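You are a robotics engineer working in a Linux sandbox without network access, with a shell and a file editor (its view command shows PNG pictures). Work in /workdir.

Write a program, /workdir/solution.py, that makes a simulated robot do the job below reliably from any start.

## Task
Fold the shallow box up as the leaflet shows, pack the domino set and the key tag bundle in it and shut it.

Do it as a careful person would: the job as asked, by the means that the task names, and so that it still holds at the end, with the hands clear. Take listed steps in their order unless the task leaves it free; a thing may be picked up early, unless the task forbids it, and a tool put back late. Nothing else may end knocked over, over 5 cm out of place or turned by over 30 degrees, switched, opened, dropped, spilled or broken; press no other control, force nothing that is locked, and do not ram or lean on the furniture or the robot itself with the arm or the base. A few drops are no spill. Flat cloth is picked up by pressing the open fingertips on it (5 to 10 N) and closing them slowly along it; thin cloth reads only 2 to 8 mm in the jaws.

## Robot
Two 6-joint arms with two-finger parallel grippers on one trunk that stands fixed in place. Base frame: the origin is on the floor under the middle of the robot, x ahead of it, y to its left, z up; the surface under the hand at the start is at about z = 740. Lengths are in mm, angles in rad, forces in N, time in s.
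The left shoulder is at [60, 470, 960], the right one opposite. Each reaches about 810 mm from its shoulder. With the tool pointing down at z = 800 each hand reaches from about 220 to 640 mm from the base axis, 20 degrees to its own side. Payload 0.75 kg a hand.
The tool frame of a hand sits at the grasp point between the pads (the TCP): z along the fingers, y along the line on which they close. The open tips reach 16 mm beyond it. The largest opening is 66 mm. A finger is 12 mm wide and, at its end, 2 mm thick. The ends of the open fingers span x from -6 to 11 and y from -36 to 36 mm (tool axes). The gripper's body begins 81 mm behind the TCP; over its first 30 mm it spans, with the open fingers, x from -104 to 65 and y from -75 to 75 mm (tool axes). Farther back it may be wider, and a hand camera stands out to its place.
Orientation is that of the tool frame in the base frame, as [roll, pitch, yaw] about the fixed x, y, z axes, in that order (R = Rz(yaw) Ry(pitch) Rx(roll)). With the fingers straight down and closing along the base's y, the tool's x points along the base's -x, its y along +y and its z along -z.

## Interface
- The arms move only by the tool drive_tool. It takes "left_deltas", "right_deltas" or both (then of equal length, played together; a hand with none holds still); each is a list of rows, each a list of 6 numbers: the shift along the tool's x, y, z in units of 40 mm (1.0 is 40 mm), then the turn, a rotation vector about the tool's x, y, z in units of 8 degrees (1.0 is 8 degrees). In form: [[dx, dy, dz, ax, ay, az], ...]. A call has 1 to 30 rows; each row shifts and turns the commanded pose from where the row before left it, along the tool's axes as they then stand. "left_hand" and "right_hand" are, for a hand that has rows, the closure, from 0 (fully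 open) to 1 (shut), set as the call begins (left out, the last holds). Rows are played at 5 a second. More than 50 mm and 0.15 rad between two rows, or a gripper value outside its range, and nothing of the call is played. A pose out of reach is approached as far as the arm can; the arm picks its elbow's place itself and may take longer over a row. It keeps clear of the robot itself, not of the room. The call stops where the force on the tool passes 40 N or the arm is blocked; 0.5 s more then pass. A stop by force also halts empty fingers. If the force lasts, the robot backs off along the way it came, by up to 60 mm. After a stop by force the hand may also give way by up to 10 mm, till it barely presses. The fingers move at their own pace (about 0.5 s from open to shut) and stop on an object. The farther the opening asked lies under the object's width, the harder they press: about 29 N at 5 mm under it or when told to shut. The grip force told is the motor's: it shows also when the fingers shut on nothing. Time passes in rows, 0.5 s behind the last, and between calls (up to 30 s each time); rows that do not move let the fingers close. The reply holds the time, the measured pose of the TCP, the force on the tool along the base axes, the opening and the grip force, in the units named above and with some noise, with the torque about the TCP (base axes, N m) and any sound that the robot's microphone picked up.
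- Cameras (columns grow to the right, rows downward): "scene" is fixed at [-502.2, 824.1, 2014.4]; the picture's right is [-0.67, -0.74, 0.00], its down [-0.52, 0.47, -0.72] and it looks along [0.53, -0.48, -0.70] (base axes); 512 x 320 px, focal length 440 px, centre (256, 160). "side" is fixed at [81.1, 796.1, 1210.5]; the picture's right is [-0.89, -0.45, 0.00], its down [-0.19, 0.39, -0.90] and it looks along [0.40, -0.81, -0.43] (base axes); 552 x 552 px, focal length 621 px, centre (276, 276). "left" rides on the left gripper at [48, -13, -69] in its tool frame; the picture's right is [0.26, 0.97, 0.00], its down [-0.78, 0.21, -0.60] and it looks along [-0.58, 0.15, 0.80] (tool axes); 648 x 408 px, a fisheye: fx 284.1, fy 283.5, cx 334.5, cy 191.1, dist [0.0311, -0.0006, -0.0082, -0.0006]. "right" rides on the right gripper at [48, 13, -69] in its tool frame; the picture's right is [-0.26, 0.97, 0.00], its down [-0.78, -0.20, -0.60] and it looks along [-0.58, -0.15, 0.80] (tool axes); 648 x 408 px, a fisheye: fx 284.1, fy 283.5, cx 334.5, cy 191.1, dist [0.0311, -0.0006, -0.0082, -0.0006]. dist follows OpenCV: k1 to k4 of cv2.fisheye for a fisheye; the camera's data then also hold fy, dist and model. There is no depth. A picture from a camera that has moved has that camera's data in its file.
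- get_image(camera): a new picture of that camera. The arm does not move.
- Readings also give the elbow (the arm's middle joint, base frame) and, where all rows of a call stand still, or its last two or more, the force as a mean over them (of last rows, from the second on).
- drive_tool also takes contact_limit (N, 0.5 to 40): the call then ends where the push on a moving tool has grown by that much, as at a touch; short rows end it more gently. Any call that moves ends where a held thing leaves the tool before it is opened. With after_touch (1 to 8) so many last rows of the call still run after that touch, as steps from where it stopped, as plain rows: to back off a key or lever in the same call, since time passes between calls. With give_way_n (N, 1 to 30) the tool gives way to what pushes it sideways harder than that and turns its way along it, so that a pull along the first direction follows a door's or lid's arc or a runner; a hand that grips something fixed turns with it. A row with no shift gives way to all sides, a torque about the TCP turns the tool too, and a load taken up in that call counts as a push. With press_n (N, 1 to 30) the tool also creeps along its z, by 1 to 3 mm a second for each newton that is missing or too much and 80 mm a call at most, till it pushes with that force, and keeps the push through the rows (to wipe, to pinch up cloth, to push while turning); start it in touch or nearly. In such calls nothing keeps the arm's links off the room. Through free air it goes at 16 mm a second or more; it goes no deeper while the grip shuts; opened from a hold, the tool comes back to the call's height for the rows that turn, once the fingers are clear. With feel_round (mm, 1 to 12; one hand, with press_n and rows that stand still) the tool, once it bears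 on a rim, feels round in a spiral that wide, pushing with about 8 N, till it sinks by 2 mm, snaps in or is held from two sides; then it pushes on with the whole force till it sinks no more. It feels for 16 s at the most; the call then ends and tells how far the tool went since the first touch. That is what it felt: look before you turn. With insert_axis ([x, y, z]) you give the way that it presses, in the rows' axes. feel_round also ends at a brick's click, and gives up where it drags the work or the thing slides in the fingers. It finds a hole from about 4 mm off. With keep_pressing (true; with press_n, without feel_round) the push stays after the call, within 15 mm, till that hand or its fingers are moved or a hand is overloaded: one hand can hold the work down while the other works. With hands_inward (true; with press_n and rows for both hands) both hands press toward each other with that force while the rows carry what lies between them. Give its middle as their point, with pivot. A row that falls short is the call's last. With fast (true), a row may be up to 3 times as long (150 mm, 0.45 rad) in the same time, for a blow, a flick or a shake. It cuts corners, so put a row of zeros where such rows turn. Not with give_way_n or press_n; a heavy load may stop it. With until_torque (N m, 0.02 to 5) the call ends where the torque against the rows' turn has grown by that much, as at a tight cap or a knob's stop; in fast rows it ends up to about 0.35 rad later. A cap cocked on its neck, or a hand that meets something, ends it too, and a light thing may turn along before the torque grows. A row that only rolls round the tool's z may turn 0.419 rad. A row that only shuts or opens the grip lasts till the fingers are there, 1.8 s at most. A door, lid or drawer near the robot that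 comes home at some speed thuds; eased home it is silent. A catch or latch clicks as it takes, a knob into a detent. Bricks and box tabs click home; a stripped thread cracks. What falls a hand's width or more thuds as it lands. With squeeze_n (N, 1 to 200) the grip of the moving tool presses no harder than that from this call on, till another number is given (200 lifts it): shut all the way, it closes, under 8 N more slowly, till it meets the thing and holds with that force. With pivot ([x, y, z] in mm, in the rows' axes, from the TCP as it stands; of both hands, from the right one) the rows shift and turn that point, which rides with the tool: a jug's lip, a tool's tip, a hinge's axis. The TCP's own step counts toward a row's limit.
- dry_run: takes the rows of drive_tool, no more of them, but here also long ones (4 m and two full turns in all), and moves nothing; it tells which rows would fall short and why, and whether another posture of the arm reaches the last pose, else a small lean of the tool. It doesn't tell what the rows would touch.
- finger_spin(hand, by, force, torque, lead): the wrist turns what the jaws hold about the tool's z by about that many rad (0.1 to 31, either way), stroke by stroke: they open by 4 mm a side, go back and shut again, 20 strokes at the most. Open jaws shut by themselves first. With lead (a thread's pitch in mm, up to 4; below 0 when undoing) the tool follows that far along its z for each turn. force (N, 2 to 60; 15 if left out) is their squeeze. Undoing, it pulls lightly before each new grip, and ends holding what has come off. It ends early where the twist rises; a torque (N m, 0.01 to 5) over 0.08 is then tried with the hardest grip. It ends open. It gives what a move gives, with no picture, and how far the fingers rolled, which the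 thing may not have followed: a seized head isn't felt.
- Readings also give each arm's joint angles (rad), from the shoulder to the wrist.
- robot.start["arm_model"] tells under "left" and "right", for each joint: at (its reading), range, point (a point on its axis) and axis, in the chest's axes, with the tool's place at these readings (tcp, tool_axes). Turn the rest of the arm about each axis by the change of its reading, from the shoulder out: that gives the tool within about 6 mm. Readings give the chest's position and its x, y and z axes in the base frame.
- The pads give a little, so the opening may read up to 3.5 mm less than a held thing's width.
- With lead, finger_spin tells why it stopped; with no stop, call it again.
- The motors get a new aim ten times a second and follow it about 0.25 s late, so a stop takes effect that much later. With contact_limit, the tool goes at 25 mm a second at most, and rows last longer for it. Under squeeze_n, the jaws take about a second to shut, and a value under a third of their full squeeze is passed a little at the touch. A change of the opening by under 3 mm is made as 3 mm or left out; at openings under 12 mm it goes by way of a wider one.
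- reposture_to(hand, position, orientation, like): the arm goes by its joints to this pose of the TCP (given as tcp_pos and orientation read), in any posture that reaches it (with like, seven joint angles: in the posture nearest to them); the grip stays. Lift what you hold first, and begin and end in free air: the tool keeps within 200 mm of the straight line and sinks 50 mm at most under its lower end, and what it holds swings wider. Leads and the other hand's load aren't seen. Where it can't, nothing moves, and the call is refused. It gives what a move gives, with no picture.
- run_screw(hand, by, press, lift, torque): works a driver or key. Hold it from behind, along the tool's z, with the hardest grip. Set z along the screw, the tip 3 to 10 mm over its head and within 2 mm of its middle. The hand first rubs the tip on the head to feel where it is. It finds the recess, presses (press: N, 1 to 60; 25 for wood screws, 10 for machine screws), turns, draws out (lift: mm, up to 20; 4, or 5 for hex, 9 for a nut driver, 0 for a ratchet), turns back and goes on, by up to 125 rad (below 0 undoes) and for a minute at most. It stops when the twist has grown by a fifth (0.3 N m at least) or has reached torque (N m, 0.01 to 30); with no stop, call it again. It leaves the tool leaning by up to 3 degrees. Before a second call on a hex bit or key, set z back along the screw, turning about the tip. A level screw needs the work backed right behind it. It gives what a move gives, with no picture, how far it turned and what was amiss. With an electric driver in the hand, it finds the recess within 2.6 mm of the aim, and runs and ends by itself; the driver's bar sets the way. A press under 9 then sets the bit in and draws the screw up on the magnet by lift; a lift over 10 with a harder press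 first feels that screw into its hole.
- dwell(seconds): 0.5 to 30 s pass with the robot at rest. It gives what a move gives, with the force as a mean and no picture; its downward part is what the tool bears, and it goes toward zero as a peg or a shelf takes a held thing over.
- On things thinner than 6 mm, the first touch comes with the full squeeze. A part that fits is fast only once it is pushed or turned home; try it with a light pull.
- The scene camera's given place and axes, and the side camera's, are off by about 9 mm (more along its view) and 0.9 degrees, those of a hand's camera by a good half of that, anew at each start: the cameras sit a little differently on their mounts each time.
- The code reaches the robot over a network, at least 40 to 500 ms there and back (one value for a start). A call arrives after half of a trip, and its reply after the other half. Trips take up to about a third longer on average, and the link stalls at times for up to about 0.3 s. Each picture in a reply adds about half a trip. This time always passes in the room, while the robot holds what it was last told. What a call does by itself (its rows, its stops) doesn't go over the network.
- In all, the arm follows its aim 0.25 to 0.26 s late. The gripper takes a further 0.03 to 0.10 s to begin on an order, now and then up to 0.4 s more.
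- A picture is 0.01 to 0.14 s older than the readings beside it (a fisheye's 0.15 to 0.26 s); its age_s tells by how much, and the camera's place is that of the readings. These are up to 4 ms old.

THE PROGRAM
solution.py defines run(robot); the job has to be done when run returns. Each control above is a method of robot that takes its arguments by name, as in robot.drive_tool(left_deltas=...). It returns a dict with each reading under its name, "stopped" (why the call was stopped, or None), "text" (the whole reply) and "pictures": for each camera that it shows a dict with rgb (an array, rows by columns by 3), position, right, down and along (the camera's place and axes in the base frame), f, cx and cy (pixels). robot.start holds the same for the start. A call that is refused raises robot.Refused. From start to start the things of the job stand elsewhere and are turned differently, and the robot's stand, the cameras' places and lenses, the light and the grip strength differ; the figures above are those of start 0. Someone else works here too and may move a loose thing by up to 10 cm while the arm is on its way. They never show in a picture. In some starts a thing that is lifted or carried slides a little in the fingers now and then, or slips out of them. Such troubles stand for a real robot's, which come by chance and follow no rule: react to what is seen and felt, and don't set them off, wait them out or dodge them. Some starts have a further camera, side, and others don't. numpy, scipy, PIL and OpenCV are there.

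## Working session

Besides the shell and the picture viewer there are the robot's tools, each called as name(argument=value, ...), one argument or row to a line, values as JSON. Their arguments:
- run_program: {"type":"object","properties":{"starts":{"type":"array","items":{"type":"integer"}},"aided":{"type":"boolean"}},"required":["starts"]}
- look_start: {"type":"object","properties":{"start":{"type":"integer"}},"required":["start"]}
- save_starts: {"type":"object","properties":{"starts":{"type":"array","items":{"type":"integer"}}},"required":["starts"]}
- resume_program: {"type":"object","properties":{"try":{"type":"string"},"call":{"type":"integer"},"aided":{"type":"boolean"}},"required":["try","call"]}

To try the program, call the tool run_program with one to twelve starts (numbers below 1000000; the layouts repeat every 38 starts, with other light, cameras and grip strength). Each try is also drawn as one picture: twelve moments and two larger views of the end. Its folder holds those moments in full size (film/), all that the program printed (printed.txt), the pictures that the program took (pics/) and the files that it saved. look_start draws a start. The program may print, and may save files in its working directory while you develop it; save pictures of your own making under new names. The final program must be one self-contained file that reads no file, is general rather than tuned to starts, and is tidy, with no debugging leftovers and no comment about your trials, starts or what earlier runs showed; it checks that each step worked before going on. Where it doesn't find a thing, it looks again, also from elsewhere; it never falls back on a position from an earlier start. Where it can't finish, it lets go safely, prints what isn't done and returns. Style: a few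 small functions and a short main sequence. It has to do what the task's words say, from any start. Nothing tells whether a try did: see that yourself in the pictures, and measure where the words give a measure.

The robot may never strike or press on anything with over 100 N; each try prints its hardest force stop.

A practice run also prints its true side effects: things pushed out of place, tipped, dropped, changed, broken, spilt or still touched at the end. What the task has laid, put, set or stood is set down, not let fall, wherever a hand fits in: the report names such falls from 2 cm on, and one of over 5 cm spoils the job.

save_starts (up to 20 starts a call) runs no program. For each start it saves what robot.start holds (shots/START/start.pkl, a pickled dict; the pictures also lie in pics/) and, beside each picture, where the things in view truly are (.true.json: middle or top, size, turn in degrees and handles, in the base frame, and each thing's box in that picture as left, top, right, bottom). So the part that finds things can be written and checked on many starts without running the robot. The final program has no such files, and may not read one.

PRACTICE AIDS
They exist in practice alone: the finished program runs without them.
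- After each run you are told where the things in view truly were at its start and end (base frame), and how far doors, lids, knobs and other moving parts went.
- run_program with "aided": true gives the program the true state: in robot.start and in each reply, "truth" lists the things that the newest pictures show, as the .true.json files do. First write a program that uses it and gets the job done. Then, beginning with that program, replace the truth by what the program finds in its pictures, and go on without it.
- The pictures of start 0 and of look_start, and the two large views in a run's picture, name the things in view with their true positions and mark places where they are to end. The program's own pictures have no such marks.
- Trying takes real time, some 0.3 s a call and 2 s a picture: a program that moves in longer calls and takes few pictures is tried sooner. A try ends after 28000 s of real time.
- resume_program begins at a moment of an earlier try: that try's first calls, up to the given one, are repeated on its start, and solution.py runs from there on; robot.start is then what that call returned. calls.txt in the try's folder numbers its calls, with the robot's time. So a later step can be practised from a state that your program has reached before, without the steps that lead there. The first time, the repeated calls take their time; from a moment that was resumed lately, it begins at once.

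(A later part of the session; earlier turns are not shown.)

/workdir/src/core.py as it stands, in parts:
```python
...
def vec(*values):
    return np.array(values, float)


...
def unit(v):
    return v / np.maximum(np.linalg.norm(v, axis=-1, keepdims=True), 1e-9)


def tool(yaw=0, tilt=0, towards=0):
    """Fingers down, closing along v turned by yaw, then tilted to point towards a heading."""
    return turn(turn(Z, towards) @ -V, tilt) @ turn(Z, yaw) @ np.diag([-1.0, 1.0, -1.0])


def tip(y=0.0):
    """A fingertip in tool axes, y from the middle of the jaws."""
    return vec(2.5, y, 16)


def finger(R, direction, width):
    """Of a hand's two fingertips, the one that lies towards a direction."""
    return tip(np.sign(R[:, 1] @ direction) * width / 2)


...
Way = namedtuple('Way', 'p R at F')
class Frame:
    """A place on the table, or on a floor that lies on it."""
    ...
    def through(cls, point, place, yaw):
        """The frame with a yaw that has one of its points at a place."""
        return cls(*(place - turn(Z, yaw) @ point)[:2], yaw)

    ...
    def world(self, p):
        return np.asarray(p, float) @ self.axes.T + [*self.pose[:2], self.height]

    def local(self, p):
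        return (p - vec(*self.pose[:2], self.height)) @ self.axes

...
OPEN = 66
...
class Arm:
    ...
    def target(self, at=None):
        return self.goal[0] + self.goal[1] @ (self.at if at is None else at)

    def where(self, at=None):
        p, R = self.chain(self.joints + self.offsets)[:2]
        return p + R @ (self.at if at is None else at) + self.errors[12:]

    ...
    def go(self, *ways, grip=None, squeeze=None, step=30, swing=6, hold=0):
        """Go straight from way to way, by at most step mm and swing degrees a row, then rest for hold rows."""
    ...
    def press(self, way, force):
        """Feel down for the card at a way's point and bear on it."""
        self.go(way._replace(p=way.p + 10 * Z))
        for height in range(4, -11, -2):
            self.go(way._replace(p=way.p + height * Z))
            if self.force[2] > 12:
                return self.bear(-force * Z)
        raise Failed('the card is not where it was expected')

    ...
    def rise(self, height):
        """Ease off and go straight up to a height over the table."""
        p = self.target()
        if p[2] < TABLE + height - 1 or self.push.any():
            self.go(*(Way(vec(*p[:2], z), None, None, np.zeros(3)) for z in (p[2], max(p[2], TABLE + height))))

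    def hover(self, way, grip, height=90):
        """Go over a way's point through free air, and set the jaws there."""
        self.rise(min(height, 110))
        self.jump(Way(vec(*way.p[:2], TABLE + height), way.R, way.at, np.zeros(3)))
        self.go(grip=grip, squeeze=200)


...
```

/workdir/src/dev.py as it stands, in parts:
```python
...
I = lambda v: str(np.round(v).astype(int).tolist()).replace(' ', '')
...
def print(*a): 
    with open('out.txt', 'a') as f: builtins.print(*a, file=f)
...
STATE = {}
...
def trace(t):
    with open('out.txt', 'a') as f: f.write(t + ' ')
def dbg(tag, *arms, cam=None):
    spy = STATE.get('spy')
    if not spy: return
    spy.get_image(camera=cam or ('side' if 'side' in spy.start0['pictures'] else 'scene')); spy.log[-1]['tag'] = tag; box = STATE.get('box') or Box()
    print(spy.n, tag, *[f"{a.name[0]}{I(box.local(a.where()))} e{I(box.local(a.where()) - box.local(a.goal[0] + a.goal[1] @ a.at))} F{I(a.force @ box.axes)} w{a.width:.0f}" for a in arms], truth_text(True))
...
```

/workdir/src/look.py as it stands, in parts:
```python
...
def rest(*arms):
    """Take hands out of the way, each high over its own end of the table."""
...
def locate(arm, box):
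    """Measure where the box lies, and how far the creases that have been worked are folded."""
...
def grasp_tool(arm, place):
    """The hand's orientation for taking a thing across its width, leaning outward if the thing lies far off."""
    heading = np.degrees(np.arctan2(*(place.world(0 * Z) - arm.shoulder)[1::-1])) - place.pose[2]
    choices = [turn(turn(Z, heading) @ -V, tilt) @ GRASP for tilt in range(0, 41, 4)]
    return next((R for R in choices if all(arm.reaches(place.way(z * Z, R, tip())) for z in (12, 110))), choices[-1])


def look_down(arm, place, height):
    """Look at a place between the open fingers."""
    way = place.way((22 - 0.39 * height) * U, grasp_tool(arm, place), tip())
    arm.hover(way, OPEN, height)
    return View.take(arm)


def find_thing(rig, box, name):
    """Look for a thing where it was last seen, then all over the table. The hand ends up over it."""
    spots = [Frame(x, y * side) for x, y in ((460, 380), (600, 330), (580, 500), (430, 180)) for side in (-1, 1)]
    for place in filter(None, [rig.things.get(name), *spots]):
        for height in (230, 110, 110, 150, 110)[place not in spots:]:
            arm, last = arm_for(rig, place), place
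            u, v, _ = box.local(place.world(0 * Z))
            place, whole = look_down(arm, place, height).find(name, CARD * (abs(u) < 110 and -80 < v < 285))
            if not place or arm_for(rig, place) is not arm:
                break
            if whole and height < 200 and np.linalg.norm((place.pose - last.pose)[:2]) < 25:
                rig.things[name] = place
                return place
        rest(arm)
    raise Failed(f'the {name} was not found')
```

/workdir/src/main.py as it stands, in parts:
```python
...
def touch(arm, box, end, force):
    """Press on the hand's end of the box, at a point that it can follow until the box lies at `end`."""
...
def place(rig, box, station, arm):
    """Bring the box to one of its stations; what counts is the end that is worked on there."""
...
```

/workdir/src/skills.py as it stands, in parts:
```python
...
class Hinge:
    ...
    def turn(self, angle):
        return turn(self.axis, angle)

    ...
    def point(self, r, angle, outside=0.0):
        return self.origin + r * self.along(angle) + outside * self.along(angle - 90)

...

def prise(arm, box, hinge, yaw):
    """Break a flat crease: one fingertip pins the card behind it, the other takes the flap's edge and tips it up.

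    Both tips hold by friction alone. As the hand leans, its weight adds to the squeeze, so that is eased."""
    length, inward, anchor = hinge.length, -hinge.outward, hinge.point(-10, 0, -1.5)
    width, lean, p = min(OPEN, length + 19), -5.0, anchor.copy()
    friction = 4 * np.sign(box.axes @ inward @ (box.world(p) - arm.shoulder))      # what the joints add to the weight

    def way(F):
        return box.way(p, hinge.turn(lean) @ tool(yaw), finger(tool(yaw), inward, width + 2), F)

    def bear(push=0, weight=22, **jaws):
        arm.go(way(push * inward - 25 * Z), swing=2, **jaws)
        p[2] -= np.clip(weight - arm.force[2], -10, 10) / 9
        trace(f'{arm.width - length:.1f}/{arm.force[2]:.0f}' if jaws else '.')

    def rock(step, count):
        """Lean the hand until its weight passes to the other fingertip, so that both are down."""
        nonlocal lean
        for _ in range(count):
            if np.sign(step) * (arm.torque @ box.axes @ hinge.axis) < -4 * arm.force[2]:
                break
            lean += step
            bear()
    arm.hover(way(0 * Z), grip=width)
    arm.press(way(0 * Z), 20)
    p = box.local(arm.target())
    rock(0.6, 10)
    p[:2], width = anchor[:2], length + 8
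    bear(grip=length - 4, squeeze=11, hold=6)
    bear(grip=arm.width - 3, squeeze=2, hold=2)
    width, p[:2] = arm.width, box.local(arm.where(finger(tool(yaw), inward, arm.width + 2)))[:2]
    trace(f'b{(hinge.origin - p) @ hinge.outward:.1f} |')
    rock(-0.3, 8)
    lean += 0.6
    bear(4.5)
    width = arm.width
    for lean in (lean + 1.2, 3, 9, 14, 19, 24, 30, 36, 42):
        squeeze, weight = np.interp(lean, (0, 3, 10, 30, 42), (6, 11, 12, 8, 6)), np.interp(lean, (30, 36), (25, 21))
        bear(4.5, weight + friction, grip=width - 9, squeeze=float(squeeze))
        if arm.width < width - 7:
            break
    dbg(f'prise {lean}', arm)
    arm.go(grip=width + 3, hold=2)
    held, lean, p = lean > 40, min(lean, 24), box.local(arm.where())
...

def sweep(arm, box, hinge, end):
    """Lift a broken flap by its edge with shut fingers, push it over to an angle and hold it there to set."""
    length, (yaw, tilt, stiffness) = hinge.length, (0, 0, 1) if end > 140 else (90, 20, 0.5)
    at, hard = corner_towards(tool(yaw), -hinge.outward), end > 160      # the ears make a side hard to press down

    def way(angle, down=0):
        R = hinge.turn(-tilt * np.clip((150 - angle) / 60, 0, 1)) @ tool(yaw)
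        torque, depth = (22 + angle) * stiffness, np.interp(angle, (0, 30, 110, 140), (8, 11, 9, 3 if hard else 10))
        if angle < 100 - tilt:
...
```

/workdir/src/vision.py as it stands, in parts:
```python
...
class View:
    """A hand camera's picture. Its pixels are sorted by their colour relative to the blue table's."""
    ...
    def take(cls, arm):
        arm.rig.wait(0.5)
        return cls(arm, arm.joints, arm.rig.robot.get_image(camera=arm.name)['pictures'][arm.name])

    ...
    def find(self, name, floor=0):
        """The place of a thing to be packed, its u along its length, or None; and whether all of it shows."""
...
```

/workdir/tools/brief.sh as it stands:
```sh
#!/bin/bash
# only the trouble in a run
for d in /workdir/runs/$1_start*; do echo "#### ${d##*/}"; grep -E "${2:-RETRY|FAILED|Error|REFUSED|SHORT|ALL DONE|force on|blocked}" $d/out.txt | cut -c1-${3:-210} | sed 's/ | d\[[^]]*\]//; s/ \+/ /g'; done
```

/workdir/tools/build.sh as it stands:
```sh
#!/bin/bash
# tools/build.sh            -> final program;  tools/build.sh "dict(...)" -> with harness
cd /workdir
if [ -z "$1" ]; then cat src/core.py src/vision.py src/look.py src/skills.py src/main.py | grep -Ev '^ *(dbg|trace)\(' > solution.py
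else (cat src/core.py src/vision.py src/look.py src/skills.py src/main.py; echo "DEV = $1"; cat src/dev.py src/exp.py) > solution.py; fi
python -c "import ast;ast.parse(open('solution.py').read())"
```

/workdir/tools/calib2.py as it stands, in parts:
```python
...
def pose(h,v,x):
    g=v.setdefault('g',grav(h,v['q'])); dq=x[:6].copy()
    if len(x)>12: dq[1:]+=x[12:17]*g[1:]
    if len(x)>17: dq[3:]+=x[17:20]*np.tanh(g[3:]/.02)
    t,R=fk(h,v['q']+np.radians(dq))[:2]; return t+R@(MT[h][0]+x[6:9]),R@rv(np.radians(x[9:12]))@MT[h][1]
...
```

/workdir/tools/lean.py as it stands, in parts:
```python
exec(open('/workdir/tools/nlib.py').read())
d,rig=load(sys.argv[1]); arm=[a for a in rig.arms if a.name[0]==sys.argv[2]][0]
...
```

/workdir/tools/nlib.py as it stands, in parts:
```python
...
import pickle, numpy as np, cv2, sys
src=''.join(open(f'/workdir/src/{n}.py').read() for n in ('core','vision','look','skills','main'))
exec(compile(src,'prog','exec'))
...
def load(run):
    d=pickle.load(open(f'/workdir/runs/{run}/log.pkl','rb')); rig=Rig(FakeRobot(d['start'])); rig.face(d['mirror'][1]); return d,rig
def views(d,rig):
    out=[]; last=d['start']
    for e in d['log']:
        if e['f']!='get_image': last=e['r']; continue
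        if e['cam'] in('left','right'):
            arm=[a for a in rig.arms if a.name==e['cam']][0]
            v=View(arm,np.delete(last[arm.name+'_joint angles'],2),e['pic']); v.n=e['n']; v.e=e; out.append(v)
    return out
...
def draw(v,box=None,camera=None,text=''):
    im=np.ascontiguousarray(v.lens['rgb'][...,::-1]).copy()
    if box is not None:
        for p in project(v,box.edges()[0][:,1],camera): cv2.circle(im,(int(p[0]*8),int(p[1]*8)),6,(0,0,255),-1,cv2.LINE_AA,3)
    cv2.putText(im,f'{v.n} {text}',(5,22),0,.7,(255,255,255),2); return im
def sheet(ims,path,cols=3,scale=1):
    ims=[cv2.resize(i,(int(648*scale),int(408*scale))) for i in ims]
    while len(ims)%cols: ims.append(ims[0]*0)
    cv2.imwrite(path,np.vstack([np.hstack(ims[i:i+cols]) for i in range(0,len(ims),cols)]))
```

run_program(
  starts=[1,9,13,7,12,17],
  aided=true,
)

```text
start 1: the program ran to its end; ended at 311 s after 255 calls; force stops 0; side effects: none; picture: runs/075_start1/film.png
truly, at the start (base frame, mm): shallow box middle [442.0, -202.0, 741.0], turned 9.0 degrees; domino set middle [521.0, -442.0, 753.0], turned 25.0 degrees; shallow box inside top [442.0, -201.0, 743.0], turned 9.0 degrees; key tag bundle middle [576.0, 280.0, 752.0], turned 99.0 degrees; shallow box inner wall middle [467.0, -363.0, 741.0], turned to 0.0 degrees (shut 90.0, open 0.0); shallow box wall top middle [463.0, -336.0, 741.0], turned to -0.0 degrees (shut 90.0, open 0.0); shallow box left lid wing middle [319.0, -7.0, 741.0], turned to 0.0 degrees (shut 90.0, open 0.0); shallow box front wall middle [459.0, -308.0, 741.0], turned to -0.0 degrees (shut 90.0, open 0.0); shallow box lid flap middle [395.0, 99.0, 741.0], turned to 0.0 degrees (shut 90.0, open 0.0); shallow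 box left front ear middle [358.0, -324.0, 741.0], turned to -0.0 degrees (shut 90.0, open 0.0); shallow box lid middle [410.0, 4.0, 741.0], turned to 0.0 degrees (shut 90.0, open 0.0); shallow box right lid wing middle [500.0, 21.0, 741.0], turned to 0.0 degrees (shut 90.0, open 0.0); shallow box right front ear middle [559.0, -293.0, 741.0], turned to -0.0 degrees (shut 90.0, open 0.0); shallow box left back ear middle [325.0, -113.0, 741.0], turned to 0.0 degrees (shut 90.0, open 0.0); shallow box back wall middle [426.0, -97.0, 741.0], turned to -0.0 degrees (shut 90.0, open 0.0); shallow box left side middle [342.0, -218.0, 741.0], turned to -0.0 degrees (shut 90.0, open 0.0)
truly, at the end (base frame, mm): shallow box middle [465.0, -196.0, 742.0], turned 9.0 degrees; domino set middle [521.0, -442.0, 753.0], turned 25.0 degrees; shallow box inside top [465.0, -194.0, 743.0], turned 9.0 degrees; key tag bundle middle [441.0, 431.0, 752.0], turned -180.0 degrees; shallow box left front ear middle [382.0, -318.0, 742.0], turned to 0.0 degrees (shut 90.0, open 0.0); shallow box inner wall middle [492.0, -357.0, 742.0], turned to -0.0 degrees (shut 90.0, open 0.0); shallow box wall top middle [487.0, -329.0, 742.0], turned to -0.0 degrees (shut 90.0, open 0.0); shallow box left side middle [365.0, -212.0, 742.0], turned to 0.0 degrees (shut 90.0, open 0.0); shallow box front wall middle [482.0, -301.0, 742.0], turned to 0.0 degrees (shut 90.0, open 0.0); shallow box right front ear middle [583.0, -286.0, 742.0], turned to 0.0 degrees (shut 90.0, open 0.0); shallow box left back ear middle [348.0, -108.0, 742.0], turned to 0.0 degrees (shut 90.0, open 0.0); shallow box lid flap middle [416.0, 105.0, 742.0], turned to 0.0 degrees (shut 90.0, open 0.0); shallow box right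 side middle [565.0, -179.0, 742.0], turned to 0.0 degrees (shut 90.0, open 0.0); shallow box back wall middle [448.0, -91.0, 742.0], turned to -0.0 degrees (shut 90.0, open 0.0)
truly, parts that move: shallow box inner wall turns from 90 (shut) to 0 (open) degrees: 0 at the start, 0 to 0 on the way, -0 at the end; shallow box wall top turns from 90 (shut) to 0 (open) degrees: -0 at the start, -0 to -0 on the way, -0 at the end; shallow box left lid wing turns from 90 (shut) to 0 (open) degrees: 0 at the start, 0 to 0 on the way, 0 at the end; shallow box front wall turns from 90 (shut) to 0 (open) degrees: -0 at the start, -0 to -0 on the way, 0 at the end; shallow box lid flap turns from 90 (shut) to 0 (open) degrees: 0 at the start, 0 to 0 on the way, 0 at the end; shallow box left front ear turns from 90 (shut) to 0 (open) degrees: -0 at the start, -0 to -0 on the way, 0 at the end; shallow box lid turns from 90 (shut) to 0 (open) degrees: 0 at the start, 0 to 0 on the way, 0 at the end; shallow box right lid wing turns from 90 (shut) to 0 (open) degrees: 0 at the start, 0 to 0 on the way, 0 at the end
FAILED 254 the card is not where it was expected
255 failed r[-176,-177,250] e[2,1,0] F[1,0,0] w0 l[-51,610,250] e[2,-3,0] F[2,-1,1] w0  
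real 311

start 9: the program ran to its end; ended at 662 s after 572 calls; force stops 0; side effects: none; picture: runs/075_start9/film.png
truly, at the start (base frame, mm): shallow box middle [395.0, 96.0, 741.0], turned -148.0 degrees; domino set middle [441.0, -310.0, 753.0], turned -174.0 degrees; shallow box inside top [396.0, 94.0, 743.0], turned -148.0 degrees; key tag bundle middle [579.0, 340.0, 752.0], turned 68.0 degrees; shallow box right back ear middle [365.0, -48.0, 741.0], turned to 0.0 degrees (shut 90.0, open 0.0); shallow box right lid wing middle [429.0, -132.0, 741.0], turned to 0.0 degrees (shut 90.0, open 0.0); shallow box front wall middle [339.0, 187.0, 741.0], turned to -0.0 degrees (shut 90.0, open 0.0); shallow box right side middle [308.0, 42.0, 741.0], turned to -0.0 degrees (shut 90.0, open 0.0); shallow box wall top middle [324.0, 211.0, 741.0], turned to -0.0 degrees (shut 90.0, open 0.0); shallow box back wall middle [451.0, 5.0, 741.0], turned to -0.0 degrees (shut 90.0, open 0.0); shallow box left front ear middle [425.0, 241.0, 741.0], turned to -0.0 degrees (shut 90.0, open 0.0); shallow box inner wall middle [309.0, 235.0, 741.0], turned to 0.0 degrees (shut 90.0, open 0.0); shallow box lid middle [505.0, -81.0, 741.0], turned to 0.0 degrees (shut 90.0, open 0.0); shallow box left side middle [481.0, 149.0, 741.0], turned to -0.0 degrees (shut 90.0, open 0.0); shallow box right front ear middle [252.0, 134.0, 741.0], turned to -0.0 degrees (shut 90.0, open 0.0); shallow box left back ear middle [537.0, 59.0, 741.0], turned to 0.0 degrees (shut 90.0, open 0.0)
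truly, at the end (base frame, mm): shallow box middle [423.0, 111.0, 742.0], turned -179.0 degrees; domino set middle [441.0, -430.0, 753.0], turned -180.0 degrees; shallow box inside top [423.0, 109.0, 743.0], turned -179.0 degrees; key tag bundle middle [444.0, 432.0, 752.0], turned 0.0 degrees; shallow box inner wall middle [421.0, 273.0, 748.0], turned to 15.9 degrees (shut 90.0, open 0.0); shallow box right front ear middle [322.0, 217.0, 751.0], turned to 0.0 degrees (shut 90.0, open 0.0); shallow box wall top middle [422.0, 246.0, 742.0], turned to 0.1 degrees (shut 90.0, open 0.0); shallow box front wall middle [422.0, 218.0, 742.0], turned to 0.0 degrees (shut 90.0, open 0.0); shallow box lid flap middle [427.0, -194.0, 742.0], turned to 0.0 degrees (shut 90.0, open 0.0); shallow box left front ear middle [522.0, 220.0, 750.0], turned to 0.0 degrees (shut 90.0, open 0.0); shallow box right side middle [323.0, 110.0, 751.0], turned to 21.3 degrees (shut 90.0, open 0.0); shallow box right lid wing middle [335.0, -102.0, 742.0], turned to 0.1 degrees (shut 90.0, open 0.0); shallow box lid middle [426.0, -97.0, 741.0], turned to 0.0 degrees (shut 90.0, open 0.0); shallow box left side middle [524.0, 112.0, 750.0], turned to 18.8 degrees (shut 90.0, open 0.0); shallow box left lid wing middle [517.0, -99.0, 742.0], turned to 0.1 degrees (shut 90.0, open 0.0)
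truly, parts that move: shallow box right back ear turns from 90 (shut) to 0 (open) degrees: 0 at the start, 0 to 0.1 on the way, 0.1 at the end; shallow box right lid wing turns from 90 (shut) to 0 (open) degrees: 0 at the start, 0 to 0.1 on the way, 0.1 at the end; shallow box front wall turns from 90 (shut) to 0 (open) degrees: -0 at the start, -0.1 to -0 on the way, 0 at the end; shallow box right side turns from 90 (shut) to 0 (open) degrees: -0 at the start, -0 to 48.8 on the way, 21.3 at the end; shallow box wall top turns from 90 (shut) to 0 (open) degrees: -0 at the start, -0 to 4.8 on the way, 0.1 at the end; shallow box back wall turns from 90 (shut) to 0 (open) degrees: -0 at the start, -0 to -0 on the way, -0 at the end; shallow box left front ear turns from 90 (shut) to 0 (open) degrees: -0 at the start, -0 to -0 on the way, 0 at the end; shallow box inner wall turns from 90 (shut) to 0 (open) degrees: 0 at the start, 0 to 41.5 on the way, 15.9 at the end
FAILED 571 the card is not where it was expected
572 failed l[-105,-292,249] e[2,1,-1] F[2,1,0] w66 r[-114,504,250] e[3,-3,0] F[1,-2,0] w0  
real 757

start 13: the program ran to its end; ended at 477 s after 450 calls; force stops 0; side effects: none; picture: runs/075_start13/film.png
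truly, at the start (base frame, mm): shallow box middle [425.0, -68.0, 741.0], turned -10.0 degrees; domino set middle [697.0, -288.0, 753.0], turned -147.0 degrees; shallow box inside top [425.0, -66.0, 743.0], turned -10.0 degrees; key tag bundle middle [586.0, 337.0, 752.0], turned -77.0 degrees
truly, at the end (base frame, mm): shallow box middle [425.0, -68.0, 741.0], turned -10.0 degrees; domino set middle [697.0, -288.0, 753.0], turned -147.0 degrees; shallow box inside top [425.0, -66.0, 743.0], turned -10.0 degrees; key tag bundle middle [586.0, 337.0, 752.0], turned -77.0 degrees; shallow box inner wall middle [396.0, -229.0, 741.0], turned to 0.0 degrees (shut 90.0, open 0.0); shallow box wall top middle [401.0, -201.0, 741.0], turned to -0.0 degrees (shut 90.0, open 0.0); shallow box lid flap middle [480.0, 232.0, 741.0], turned to 0.0 degrees (shut 90.0, open 0.0); shallow box left lid wing middle [373.0, 156.0, 741.0], turned to 0.0 degrees (shut 90.0, open 0.0); shallow box left front ear middle [306.0, -156.0, 741.0], turned to -0.0 degrees (shut 90.0, open 0.0); shallow box front wall middle [406.0, -173.0, 741.0], turned to -0.0 degrees (shut 90.0, open 0.0); shallow box right front ear middle [506.0, -192.0, 741.0], turned to -0.0 degrees (shut 90.0, open 0.0); shallow box lid middle [462.0, 137.0, 741.0], turned to 0.0 degrees (shut 90.0, open 0.0); shallow box left back ear middle [344.0, 55.0, 741.0], turned to 0.0 degrees (shut 90.0, open 0.0); shallow box left side middle [325.0, -50.0, 741.0], turned to -0.0 degrees (shut 90.0, open 0.0); shallow box right lid wing middle [553.0, 124.0, 741.0], turned to 0.0 degrees (shut 90.0, open 0.0)
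truly, parts that move: shallow box inner wall turns from 90 (shut) to 0 (open) degrees: 0 at the start, 0 to 0 on the way, 0 at the end; shallow box wall top turns from 90 (shut) to 0 (open) degrees: -0 at the start, -0 to -0 on the way, -0 at the end; shallow box left front ear turns from 90 (shut) to 0 (open) degrees: -0 at the start, -0 to -0 on the way, -0 at the end; shallow box front wall turns from 90 (shut) to 0 (open) degrees: -0 at the start, -0 to -0 on the way, -0 at the end; shallow box right front ear turns from 90 (shut) to 0 (open) degrees: -0 at the start, -0 to -0 on the way, -0 at the end; shallow box left side turns from 90 (shut) to 0 (open) degrees: -0 at the start, -0 to -0 on the way, -0 at the end; shallow box lid flap turns from 90 (shut) to 0 (open) degrees: 0 at the start, 0 to 0 on the way, 0 at the end; shallow box left lid wing turns from 90 (shut) to 0 (open) degrees: 0 at the start, 0 to 0 on the way, 0 at the end
FAILED 449 the domino set was not found
450 failed r[-55,-350,250] e[1,1,0] F[1,1,0] w66 l[-191,436,250] e[2,-1,0] F[0,0,0] w66  
real 409

start 7: the program ran to its end; ended at 447 s after 442 calls; force stops 0; side effects: none; picture: runs/075_start7/film.png
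truly, at the start (base frame, mm): shallow box middle [368.0, -83.0, 741.0], turned -13.0 degrees; domino set middle [639.0, -301.0, 753.0], turned -30.0 degrees; shallow box inside top [368.0, -82.0, 743.0], turned -13.0 degrees; key tag bundle middle [349.0, 271.0, 752.0], turned 25.0 degrees; shallow box inner wall middle [332.0, -242.0, 741.0], turned to 0.0 degrees (shut 90.0, open 0.0); shallow box wall top middle [338.0, -215.0, 741.0], turned to -0.0 degrees (shut 90.0, open 0.0); shallow box front wall middle [344.0, -187.0, 741.0], turned to -0.0 degrees (shut 90.0, open 0.0); shallow box left back ear middle [293.0, 43.0, 741.0], turned to 0.0 degrees (shut 90.0, open 0.0); shallow box right front ear middle [443.0, -211.0, 741.0], turned to -0.0 degrees (shut 90.0, open 0.0); shallow box left lid wing middle [326.0, 143.0, 741.0], turned to 0.0 degrees (shut 90.0, open 0.0); shallow box left front ear middle [245.0, -165.0, 741.0], turned to -0.0 degrees (shut 90.0, open 0.0); shallow box back wall middle [392.0, 21.0, 741.0], turned to -0.0 degrees (shut 90.0, open 0.0); shallow box lid middle [414.0, 120.0, 741.0], turned to 0.0 degrees (shut 90.0, open 0.0); shallow box left side middle [269.0, -61.0, 741.0], turned to -0.0 degrees (shut 90.0, open 0.0); shallow box right side middle [467.0, -106.0, 741.0], turned to -0.0 degrees (shut 90.0, open 0.0); shallow box lid flap middle [436.0, 214.0, 741.0], turned to 0.0 degrees (shut 90.0, open 0.0)
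truly, at the end (base frame, mm): shallow box middle [427.0, -103.0, 742.0], turned -2.0 degrees; domino set middle [639.0, -301.0, 753.0], turned -30.0 degrees; shallow box inside top [428.0, -101.0, 743.0], turned -2.0 degrees; key tag bundle middle [440.0, 429.0, 752.0], turned 0.0 degrees; shallow box inner wall middle [423.0, -265.0, 747.0], turned to 11.2 degrees (shut 90.0, open 0.0); shallow box left front ear middle [324.0, -208.0, 749.0], turned to 0.0 degrees (shut 90.0, open 0.0); shallow box wall top middle [424.0, -238.0, 742.0], turned to 0.9 degrees (shut 90.0, open 0.0); shallow box front wall middle [425.0, -210.0, 742.0], turned to 0.0 degrees (shut 90.0, open 0.0); shallow box lid flap middle [436.0, 202.0, 742.0], turned to 0.0 degrees (shut 90.0, open 0.0); shallow box right front ear middle [525.0, -213.0, 749.0], turned to 0.0 degrees (shut 90.0, open 0.0); shallow box left lid wing middle [342.0, 111.0, 742.0], turned to 0.1 degrees (shut 90.0, open 0.0); shallow box left side middle [327.0, -100.0, 749.0], turned to 18.5 degrees (shut 90.0, open 0.0); shallow box lid middle [433.0, 105.0, 741.0], turned to -0.0 degrees (shut 90.0, open 0.0); shallow box right side middle [528.0, -106.0, 749.0], turned to 17.5 degrees (shut 90.0, open 0.0); shallow box right lid wing middle [525.0, 106.0, 742.0], turned to 0.0 degrees (shut 90.0, open 0.0)
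truly, parts that move: shallow box inner wall turns from 90 (shut) to 0 (open) degrees: 0 at the start, -0.1 to 34.4 on the way, 11.2 at the end; shallow box wall top turns from 90 (shut) to 0 (open) degrees: -0 at the start, -0 to 13.6 on the way, 0.9 at the end; shallow box front wall turns from 90 (shut) to 0 (open) degrees: -0 at the start, -0.1 to -0 on the way, 0 at the end; shallow box left back ear turns from 90 (shut) to 0 (open) degrees: 0 at the start, 0 to 0.1 on the way, 0 at the end; shallow box right front ear turns from 90 (shut) to 0 (open) degrees: -0 at the start, -0 to -0 on the way, 0 at the end; shallow box left lid wing turns from 90 (shut) to 0 (open) degrees: 0 at the start, 0 to 0.1 on the way, 0.1 at the end; shallow box left front ear turns from 90 (shut) to 0 (open) degrees: -0 at the start, -0 to -0 on the way, 0 at the end; shallow box back wall turns from 90 (shut) to 0 (open) degrees: -0 at the start, -0 to -0 on the way, 0 at the end
FAILED 441 the card is not where it was expected
442 failed r[-103,-302,249] e[2,2,-1] F[1,1,1] w66 l[-131,494,249] e[3,-2,-1] F[2,-1,1] w0  
real 506

start 12: the program ran to its end; ended at 675 s after 526 calls; force stops 0; side effects: none; picture: runs/075_start12/film.png
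truly, at the start (base frame, mm): shallow box middle [455.0, 91.0, 741.0], turned 139.0 degrees; domino set middle [597.0, -294.0, 753.0], turned -140.0 degrees; shallow box inside top [454.0, 90.0, 743.0], turned 139.0 degrees; key tag bundle middle [428.0, 387.0, 752.0], turned -150.0 degrees; shallow box lid middle [319.0, -67.0, 741.0], turned to -0.0 degrees (shut 90.0, open 0.0); shallow box right front ear middle [448.0, 239.0, 741.0], turned to -0.0 degrees (shut 90.0, open 0.0); shallow box left lid wing middle [387.0, -129.0, 741.0], turned to 0.0 degrees (shut 90.0, open 0.0); shallow box back wall middle [385.0, 10.0, 741.0], turned to -0.0 degrees (shut 90.0, open 0.0); shallow box lid flap middle [256.0, -141.0, 741.0], turned to -0.0 degrees (shut 90.0, open 0.0); shallow box right lid wing middle [248.0, -10.0, 741.0], turned to 0.0 degrees (shut 90.0, open 0.0); shallow box left back ear middle [463.0, -56.0, 741.0], turned to 0.0 degrees (shut 90.0, open 0.0); shallow box right side middle [378.0, 157.0, 741.0], turned to 0.0 degrees (shut 90.0, open 0.0); shallow box right back ear middle [309.0, 76.0, 741.0], turned to 0.0 degrees (shut 90.0, open 0.0); shallow box front wall middle [524.0, 172.0, 741.0], turned to -0.0 degrees (shut 90.0, open 0.0); shallow box wall top middle [543.0, 194.0, 741.0], turned to -0.0 degrees (shut 90.0, open 0.0); shallow box inner wall middle [561.0, 215.0, 741.0], turned to 0.0 degrees (shut 90.0, open 0.0)
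truly, at the end (base frame, mm): shallow box middle [403.0, 85.0, 742.0], turned -178.0 degrees; domino set middle [429.0, -429.0, 753.0], turned 180.0 degrees; shallow box inside top [403.0, 83.0, 743.0], turned -178.0 degrees; key tag bundle middle [428.0, 387.0, 752.0], turned -150.0 degrees; shallow box inner wall middle [397.0, 247.0, 748.0], turned to 15.0 degrees (shut 90.0, open 0.0); shallow box right front ear middle [300.0, 189.0, 752.0], turned to 0.0 degrees (shut 90.0, open 0.0); shallow box wall top middle [398.0, 220.0, 742.0], turned to 0.5 degrees (shut 90.0, open 0.0); shallow box lid flap middle [413.0, -220.0, 742.0], turned to 0.0 degrees (shut 90.0, open 0.0); shallow box front wall middle [399.0, 192.0, 742.0], turned to 0.0 degrees (shut 90.0, open 0.0); shallow box right lid wing middle [319.0, -129.0, 742.0], turned to 0.1 degrees (shut 90.0, open 0.0); shallow box left front ear middle [499.0, 196.0, 750.0], turned to 0.0 degrees (shut 90.0, open 0.0); shallow box lid middle [410.0, -123.0, 741.0], turned to -0.0 degrees (shut 90.0, open 0.0); shallow box right side middle [303.0, 82.0, 752.0], turned to 24.7 degrees (shut 90.0, open 0.0); shallow box left lid wing middle [501.0, -123.0, 742.0], turned to 0.0 degrees (shut 90.0, open 0.0); shallow box left side middle [503.0, 88.0, 750.0], turned to 19.2 degrees (shut 90.0, open 0.0)
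truly, parts that move: shallow box lid turns from 90 (shut) to 0 (open) degrees: -0 at the start, -0 to -0 on the way, -0 at the end; shallow box right front ear turns from 90 (shut) to 0 (open) degrees: -0 at the start, -0 to -0 on the way, 0 at the end; shallow box left lid wing turns from 90 (shut) to 0 (open) degrees: 0 at the start, 0 to 0.1 on the way, 0 at the end; shallow box back wall turns from 90 (shut) to 0 (open) degrees: -0 at the start, -0 to -0 on the way, -0 at the end; shallow box lid flap turns from 90 (shut) to 0 (open) degrees: -0 at the start, -0 to 0.1 on the way, 0 at the end; shallow box right lid wing turns from 90 (shut) to 0 (open) degrees: 0 at the start, 0 to 0.1 on the way, 0.1 at the end; shallow box left back ear turns from 90 (shut) to 0 (open) degrees: 0 at the start, 0 to 0 on the way, 0 at the end; shallow box right side turns from 90 (shut) to 0 (open) degrees: 0 at the start, -0.1 to 54.6 on the way, 24.7 at the end
FAILED 525 the card is not where it was expected
526 failed l[-88,-319,250] e[2,1,0] F[2,1,0] w66 r[-110,478,250] e[3,-2,0] F[2,0,0] w0  
real 740

start 17: the program ran to its end; ended at 279 s after 249 calls; force stops 0; side effects: none; picture: runs/075_start17/film.png
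truly, at the start (base frame, mm): shallow box middle [479.0, -3.0, 741.0], turned -8.0 degrees; domino set middle [410.0, -356.0, 753.0], turned 129.0 degrees; shallow box inside top [479.0, -1.0, 743.0], turned -8.0 degrees; key tag bundle middle [647.0, 209.0, 752.0], turned -100.0 degrees; shallow box left front ear middle [364.0, -96.0, 741.0], turned to -0.0 degrees (shut 90.0, open 0.0); shallow box inner wall middle [457.0, -164.0, 741.0], turned to 0.0 degrees (shut 90.0, open 0.0); shallow box wall top middle [461.0, -137.0, 741.0], turned to -0.0 degrees (shut 90.0, open 0.0); shallow box front wall middle [465.0, -108.0, 741.0], turned to -0.0 degrees (shut 90.0, open 0.0); shallow box left side middle [378.0, 11.0, 741.0], turned to -0.0 degrees (shut 90.0, open 0.0); shallow box right front ear middle [565.0, -122.0, 741.0], turned to -0.0 degrees (shut 90.0, open 0.0); shallow box left back ear middle [392.0, 116.0, 741.0], turned to 0.0 degrees (shut 90.0, open 0.0)
truly, at the end (base frame, mm): shallow box middle [490.0, 8.0, 742.0], turned -7.0 degrees; domino set middle [440.0, -431.0, 753.0], turned 180.0 degrees; shallow box inside top [491.0, 10.0, 743.0], turned -7.0 degrees; key tag bundle middle [439.0, 432.0, 752.0], turned -178.0 degrees; shallow box left lid wing middle [427.0, 230.0, 742.0], turned to 0.0 degrees (shut 90.0, open 0.0); shallow box lid flap middle [530.0, 311.0, 741.0], turned to 0.0 degrees (shut 90.0, open 0.0); shallow box lid middle [517.0, 215.0, 741.0], turned to 0.0 degrees (shut 90.0, open 0.0); shallow box inner wall middle [469.0, -154.0, 742.0], turned to -0.0 degrees (shut 90.0, open 0.0); shallow box left back ear middle [404.0, 127.0, 742.0], turned to 0.0 degrees (shut 90.0, open 0.0); shallow box wall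 top middle [473.0, -126.0, 742.0], turned to -0.0 degrees (shut 90.0, open 0.0); shallow box left front ear middle [376.0, -85.0, 742.0], turned to 0.0 degrees (shut 90.0, open 0.0); shallow box front wall middle [477.0, -98.0, 742.0], turned to 0.0 degrees (shut 90.0, open 0.0); shallow box back wall middle [504.0, 114.0, 741.0], turned to -0.0 degrees (shut 90.0, open 0.0); shallow box right lid wing middle [608.0, 206.0, 742.0], turned to 0.0 degrees (shut 90.0, open 0.0)
truly, parts that move: shallow box left front ear turns from 90 (shut) to 0 (open) degrees: -0 at the start, -0 to -0 on the way, 0 at the end; shallow box inner wall turns from 90 (shut) to 0 (open) degrees: 0 at the start, 0 to 0 on the way, -0 at the end; shallow box wall top turns from 90 (shut) to 0 (open) degrees: -0 at the start, -0 to -0 on the way, -0 at the end; shallow box front wall turns from 90 (shut) to 0 (open) degrees: -0 at the start, -0 to -0 on the way, 0 at the end; shallow box left side turns from 90 (shut) to 0 (open) degrees: -0 at the start, -0 to -0 on the way, 0 at the end; shallow box right front ear turns from 90 (shut) to 0 (open) degrees: -0 at the start, -0 to -0 on the way, 0 at the end; shallow box left back ear turns from 90 (shut) to 0 (open) degrees: 0 at the start, 0 to 0 on the way, 0 at the end; shallow box left lid wing turns from 90 (shut) to 0 (open) degrees: 0 at the start, 0 to 0 on the way, 0 at the end
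FAILED 248 the card is not where it was expected
249 failed r[-119,-422,249] e[2,2,-1] F[1,1,1] w0 l[-231,369,251] e[0,0,0] F[0,0,0] w66  
real 239
```

```bash
cd /workdir; tools/brief.sh 075 'RETRY|FAILED|Error|REFUSED|SHORT|ALL DONE|force on|blocked|back=' 170; grep -h prise runs/075*/out.txt | sed -E 's/^[. ]*([0-9.-]+)\/[0-9]+ ([0-9.-]+)\/[0-9]+ b[0-9.-]+ \|[. ]*([0-9.-]+)\/.* ([0-9.-]+)\/([0-9]+) [0-9]+ prise ([0-9.-]+).* (\S+)$/\1>\2>\3..\4 @\6 \7/' | paste - - - - - -
```

```text
#### 075_start1
149 RETRY the card is not where it was expected r[3,-18,5] e[-1,1,-1] F[-3,-1,9] w0 l[2,201,3] e[2,-4,10] F[-2,5,10] w0 
182 RETRY the card is not where it was expected r[5,-19,5] e[1,0,0] F[-2,0,6] w0 l[2,200,4] e[2,-5,11] F[-3,5,9] w0 
214 RETRY the card is not where it was expected r[3,-19,5] e[1,0,0] F[-3,-2,10] w0 l[2,201,3] e[2,-4,10] F[-4,6,9] w0 
248 RETRY the card is not where it was expected r[5,-18,6] e[0,-1,0] F[0,0,0] w0 l[2,201,3] e[2,-4,10] F[-2,3,8] w0 
FAILED 254 the card is not where it was expected
#### 075_start12
243 RETRY the flap slipped off the finger l[-49,-53,136] e[1,2,-4] F[1,2,0] w66 r[-119,469,250] e[0,0,0] F[1,0,0] w0 
457 RETRY the card is not where it was expected l[-59,-51,140] e[0,0,0] F[0,1,1] w66 r[3,62,1] e[3,-2,8] F[-3,4,6] w0 
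478 RETRY the card is not where it was expected l[-62,-48,144] e[0,0,4] F[0,0,0] w66 r[3,62,0] e[3,-2,7] F[-2,3,6] w0 
499 RETRY the card is not where it was expected l[-63,-47,144] e[-1,1,4] F[-1,0,1] w66 r[3,62,1] e[3,-2,8] F[-3,4,7] w0 
520 RETRY the card is not where it was expected l[-61,-47,144] e[0,0,4] F[0,0,0] w66 r[3,63,0] e[3,-1,7] F[-3,4,7] w0 
FAILED 525 the card is not where it was expected
#### 075_start13
157 RETRY the domino set was not found r[-54,-350,250] e[2,1,0] F[1,1,0] w66 l[-190,436,250] e[3,-1,0] F[2,-1,1] w66 
253 RETRY the domino set was not found r[-55,-350,250] e[2,1,0] F[1,1,0] w66 l[-190,436,250] e[4,-1,0] F[2,-1,1] w66 
349 RETRY the domino set was not found r[-54,-350,250] e[2,1,0] F[2,1,0] w66 l[-190,436,250] e[4,-1,0] F[2,0,1] w66 
445 RETRY the domino set was not found r[-55,-350,249] e[2,1,-1] F[2,0,0] w66 l[-190,435,251] e[3,-1,1] F[3,0,0] w66 
FAILED 449 the domino set was not found
#### 075_start17
180 RETRY the card is not where it was expected r[3,-16,2] e[3,4,9] F[-3,-5,6] w0 l[-225,377,250] e[2,0,0] F[1,0,0] w48 
202 RETRY the card is not where it was expected r[2,-16,3] e[2,4,10] F[-3,-5,9] w0 l[-226,375,250] e[1,0,0] F[1,1,0] w60 
223 RETRY the card is not where it was expected r[2,-15,3] e[2,5,10] F[-3,-2,5] w0 l[-228,372,250] e[0,0,0] F[1,0,0] w66 
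244 RETRY the card is not where it was expected r[2,-16,2] e[2,4,9] F[-2,-4,7] w0 l[-231,368,251] e[0,0,1] F[-1,0,0] w66 
FAILED 248 the card is not where it was expected
#### 075_start7
373 RETRY the card is not where it was expected r[-60,-50,142] e[0,0,2] F[-1,0,1] w66 l[1,60,2] e[1,-4,9] F[-3,4,7] w0 
394 RETRY the card is not where it was expected r[-61,-48,144] e[-1,1,4] F[-1,-1,1] w66 l[2,61,2] e[2,-3,9] F[-3,4,6] w0 
415 RETRY the card is not where it was expected r[-62,-49,144] e[0,0,4] F[-1,-2,0] w66 l[3,62,3] e[3,-2,10] F[-1,2,4] w0 
436 RETRY the card is not where it was expected r[-62,-48,144] e[0,0,4] F[0,-1,0] w66 l[3,61,2] e[3,-3,9] F[-3,3,6] w0 
FAILED 441 the card is not where it was expected
#### 075_start9
[-2,-3] F6 [-1,-3] F10 [-2,-3] F20 [2,0] F14 305 RETRY the box does not slide into place l[1,-18,90] e[-1,-1,0] F[0,1,-2] w0 r[-88,500,249] e[2,-1,-1] F[2,-1,1] w0 
503 RETRY the card is not where it was expected l[-60,-50,140] e[0,-1,0] F[1,0,-1] w66 r[5,59,8] e[5,-5,15] F[-4,4,10] w0 
524 RETRY the card is not where it was expected l[-64,-46,144] e[0,0,4] F[-1,-1,1] w66 r[4,59,7] e[4,-5,14] F[-4,5,11] w0 
545 RETRY the card is not where it was expected l[-62,-45,145] e[0,0,5] F[0,-1,0] w66 r[2,59,7] e[2,-5,14] F[-4,4,9] w0 
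566 RETRY the card is not where it was expected l[-64,-46,143] e[-1,0,3] F[-2,-1,0] w66 r[2,59,7] e[2,-5,14] F[-4,6,9] w0 
FAILED 571 the card is not where it was expected
. . . . 10.8/12 11.0/20 b10.8 | . . . . . 5.7/17 5.2/17 3.6/16 3.3/19 -1.6/20 234 prise 19 l[60,-61,3] e[-5,-1,0] F[5,-2,20] w48  	9.6>9.6>9.4..-1.6 @42 LS19	8.1>8.1>8.0..3.3 @42 RS55	9.1>9.2>5.4..2.2 @42 WT8	8.4>8.6>2.4..-0.7 @42 RS45	7.5>7.7>2.8..0.2 @42 LS47
8.1>8.2>6.0..3.6 @42 WT12	10.2>10.5>10.0..-0.8 @42 LS19	7.0>7.5>6.1..2.4 @42 RS49	8.6>6.5>2.4..0.5 @42 WT4		
```

```bash
cd /workdir; grep -h 'prise' runs/075*/out.txt | sed -E 's/ [0-9]+ prise/ @/; s/ \. /./g; s/\. /./g; s/ +/ /g' | cut -c1-190; sed -n '/== 2/,/== 3/p' runs/075_start9/out.txt | grep -v prise | cut -c1-150 | sed 's/ | d\[[^]]*\]//'; python - <<'E'
exec(open('/workdir/tools/nlib.py').read())
d,rig=load('075_start13'); vs=[v for v in views(d,rig) if 65<v.n<100]; ims=[]
for v in vs[:6]:
    v.arm.errors=v.e['arms'][v.arm.name]['errors']; p,w=v.find('domino set'); ims.append(draw(v,text=f'{None if p is None else p.pose.round()} {w}'))
sheet(ims,'v/a.png',3,0.6)
E
```

```text
....10.8/12 11.0/20 b10.8 |.....5.7/17 5.2/17 3.6/16 3.3/19 -1.6/20 @ 19 l[60,-61,3] e[-5,-1,0] F[5,-2,20] w48 
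....9.6/13 9.6/18 b9.6 |....9.4/17 9.2/18 8.8/17 8.3/20 7.8/18 7.3/22 6.5/20 5.7/22 -1.6/19 @ 42 l[60,-60,1] e[-7,-1,-2] F[5,-1,19] w48 LS19
8.1/26 8.1/26 b10.8 |.........8.0/31 7.5/26 7.0/24 6.5/26 6.2/25 5.6/25 4.9/23 4.1/25 3.3/26 @ 42 l[-63,-59,3] e[3,-1,2] F[-6,5,26] w53 RS55
...9.1/22 9.2/23 b8.9 |....5.4/24 4.7/27 3.9/25 3.8/25 3.8/26 3.5/25 3.1/25 2.7/27 2.2/27 @ 42 l[-3,-130,4] e[-2,0,1] F[3,-9,27] w49 IW39 WT8
....8.4/16 8.6/20 b9.6 |......2.4/16 1.4/15 1.2/19 1.0/18 0.7/21 0.5/18 0.2/22 -0.1/20 -0.7/20 @ 42 r[61,-62,2] e[-5,0,1] F[7,1,20] w49 RS45
...7.5/24 7.7/22 b8.5 |.....2.8/27 2.6/28 2.1/26 2.0/24 1.7/27 1.4/28 1.2/27 0.7/28 0.2/27 @ 42 r[-69,-64,3] e[-1,-1,1] F[-9,3,27] w50 LS47
...8.1/21 8.2/23 b9.1 |..6.0/24 5.7/23 5.5/24 5.3/24 5.1/24 4.8/25 4.6/25 4.1/26 3.6/27 @ 42 r[-5,-129,3] e[-1,0,2] F[5,-8,27] w51 IW34 WT12
....10.2/14 10.5/18 b9.9 |....10.0/17 9.5/17 9.3/17 8.9/20 8.4/20 7.7/20 7.0/19 6.1/20 -0.8/17 @ 42 l[59,-59,2] e[-7,1,0] F[5,1,17] w49 LS19
...7.0/25 7.5/17 b8.5 |...6.1/25 5.9/26 5.4/23 5.2/26 4.7/23 4.5/24 3.8/26 3.1/26 2.4/28 @ 42 l[-68,-63,3] e[0,-2,0] F[-8,4,28] w52 RS49
...8.6/23 6.5/21 b6.4 |.....2.4/22 2.1/24 1.9/24 1.9/25 1.7/24 1.4/24 1.2/26 0.7/26 0.5/26 @ 42 l[-2,-131,3] e[0,1,2] F[5,-7,26] w48 IW42 WT4
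== 2 loosen s+ 152
156 at [393.4 -96.1 -31.8] 
[-3,-5] F7 [-2,-5] F10 [-2,-4] F23 [4,-4] F18 [-1,0] F13 196 at [415.7 -98.7 -19.8] 
[-3,-5] F8 [-2,-5] F10 [-3,-5] F22 [-1,3] F8 [-1,3] F11 [-2,3] F20 236 at [416 -100.5 -11.9] 
[-4,-4] F7 [-3,-4] F8 [-3,-4] F12 [1,0] F7 273 at [408.6 -96.8 -7.3] 
[-2,-3] F6 [-1,-3] F10 [-2,-3] F20 [2,0] F14 305 RETRY the box does not slide into place l[1,-18,90] e[-1,-1,0] F[0,1,-2] w0 r[-88,500,249] e[2,-1,-1]
314 at [414.4 -94.9 -3.9] 
352 at [411 -92.8 -6] s+=19 
== 3 loosen s- 352
```

View /workdir/v/a.png

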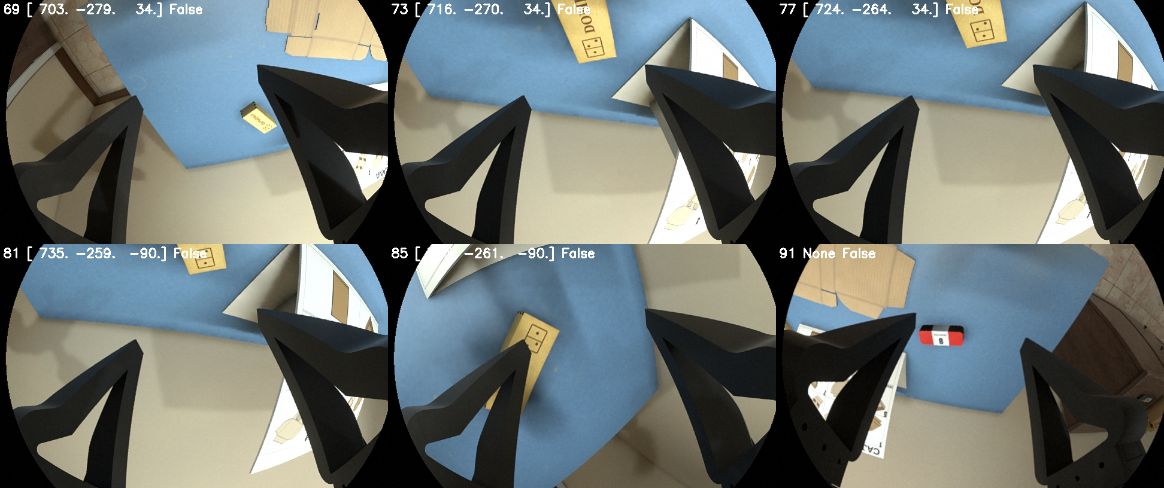

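```bash
cd /workdir; cat > tools/ed.py <<'E'
def sub(f,a,b):
    f='/workdir/src/'+f+'.py'; s=open(f).read(); assert s.count(a)==1,(f,a,s.count(a)); open(f,'w').write(s.replace(a,b))
def between(f,a,b,new):
    f='/workdir/src/'+f+'.py'; s=open(f).read(); i=s.index(a); j=s.index(b,i); open(f,'w').write(s[:i]+new+s[j:])
E
python - <<'E'
exec(open('tools/ed.py').read())
sub('core',"            if self.force[2] > 12:\n","            if self.force[2] > 12 or self.where()[2] > self.target()[2] + 5:\n")
sub('core',"range(4, -11, -2)","range(4, -13, -2)")
between('look',"def look_down(","def find_thing(",'''def look_down(arm, place, distance):
    """Look at a place between the open fingers."""
    R = grasp_tool(arm, place)
    p = 26 * Z - R @ vec(11 - 0.2 * distance, 0, distance)
    arm.hover(place.way(p, R, tip()), OPEN, p[2])
    return View.take(arm)


''')
sub('look',"for height in (230, 110, 110, 150, 110)[place not in spots:]:","for distance in (210, 90, 90, 130, 90)[place not in spots:]:")
sub('look',"look_down(arm, place, height)","look_down(arm, place, distance)")
sub('look',"whole and height < 200","whole and distance < 200")
between('skills',"def prise(","def sweep(",'''def prise(arm, box, hinge, yaw):
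    """Break a flat crease: one fingertip pins the card behind it, the other takes the flap's edge and tips it up.

    Both tips hold by friction alone. As the hand leans, its weight adds to the squeeze, so that is eased."""
    length, inward, anchor = hinge.length, -hinge.outward, hinge.point(-10, 0, -1.5)
    width, lean, p = length + 16, -5.0, anchor.copy()

    def way(F):
        return box.way(p, hinge.turn(lean) @ tool(yaw), finger(tool(yaw), inward, width + 2), F)

    def bear(push=0, weight=22, **jaws):
        arm.go(way(push * inward - (weight + 2) * Z), swing=2, **jaws)
        p[2] -= np.clip(weight - arm.force[2], -10, 10) / 9
        trace(f'{arm.width - length:.1f}/{arm.force[2]:.0f}' if jaws else f'{arm.torque @ box.axes @ hinge.axis / -arm.force[2]:.0f}')
    arm.hover(way(0 * Z), grip=width)
    arm.press(way(0 * Z), 20)
    p = box.local(arm.target())
    while lean < 1 and arm.torque @ box.axes @ hinge.axis > -12 * arm.force[2]:      # until the inner tip is down too
        lean += 0.35
        bear()
    p[:2], width = anchor[:2], length + 9
    bear(grip=length - 4, squeeze=10, hold=6)
    width, p[:2] = arm.width, box.local(arm.where(finger(tool(yaw), inward, arm.width + 2)))[:2]
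    trace(f'b{(hinge.origin - p) @ hinge.outward:.1f} |')
    for lean, squeeze, weight in ((3, 11, 26), (9, 12, 27), (14, 11, 27), (19, 10, 27), (24, 9, 27), (30, 8, 26), (38, 7, 23)):
        bear(4, weight, grip=width - 9, squeeze=squeeze)
        if arm.width < width - 7:
            break
    dbg(f'prise {lean}', arm)
    arm.go(grip=width + 3, hold=2)
    held, lean, p = lean > 35, min(lean, 24), box.local(arm.where())
    arm.go(way(-8 * Z), squeeze=200, hold=1)
    arm.rise(80)
    return held


''')
E
cat > src/exp.py <<'E'
def true_pose():
    spy = STATE['spy']; spy.get_image(camera='scene'); b = [t for t in spy.truth if t['name'] == 'shallow box'][0]; m = spy.rig.mirror[1]
    return vec(b['centre'][0], b['centre'][1] * m, ((b['yaw'] if m > 0 else 180 - b['yaw']) + 180) % 360 - 180)
def experiment(rig, box):
    locate(rig.front, box); rest(*rig.arms)
    for yaw, force in ((0, 13), (-25, 20), (0, 8)):
        p = touch(rig.front, box, box, 7)
        frames = [Frame.through(p, box.world(p), a) for a in np.linspace(box.pose[2], yaw, 7)]
        arm = rig.back; q = touch(arm, box, frames[-1], force); print('q', q, 'force', force, I(arm.force), I(rig.front.force), true_pose())
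        height = arm.target() * Z; flat = vec(1, 1, 0)
        for f in frames[1:]:
            goal = f.world(q) * flat; h = unit(goal - arm.target() * flat)
            arm.go(Way(goal + height, None, None, 3.5 * h - force * Z), step=10)
            print(f'{f.pose[2]:.0f}', true_pose(), 'e', I(arm.where() - arm.target()), 'F', I(arm.force), 'front', I(rig.front.where() - box.world(p)), I(rig.front.force))
        for a in rig.arms: a.bear(-4 * Z); rest(a)
        locate(rig.front, box); rest(*rig.arms)
E
tools/build.sh "dict(resume='075', exp=1)"
```

```text
(no output)
```

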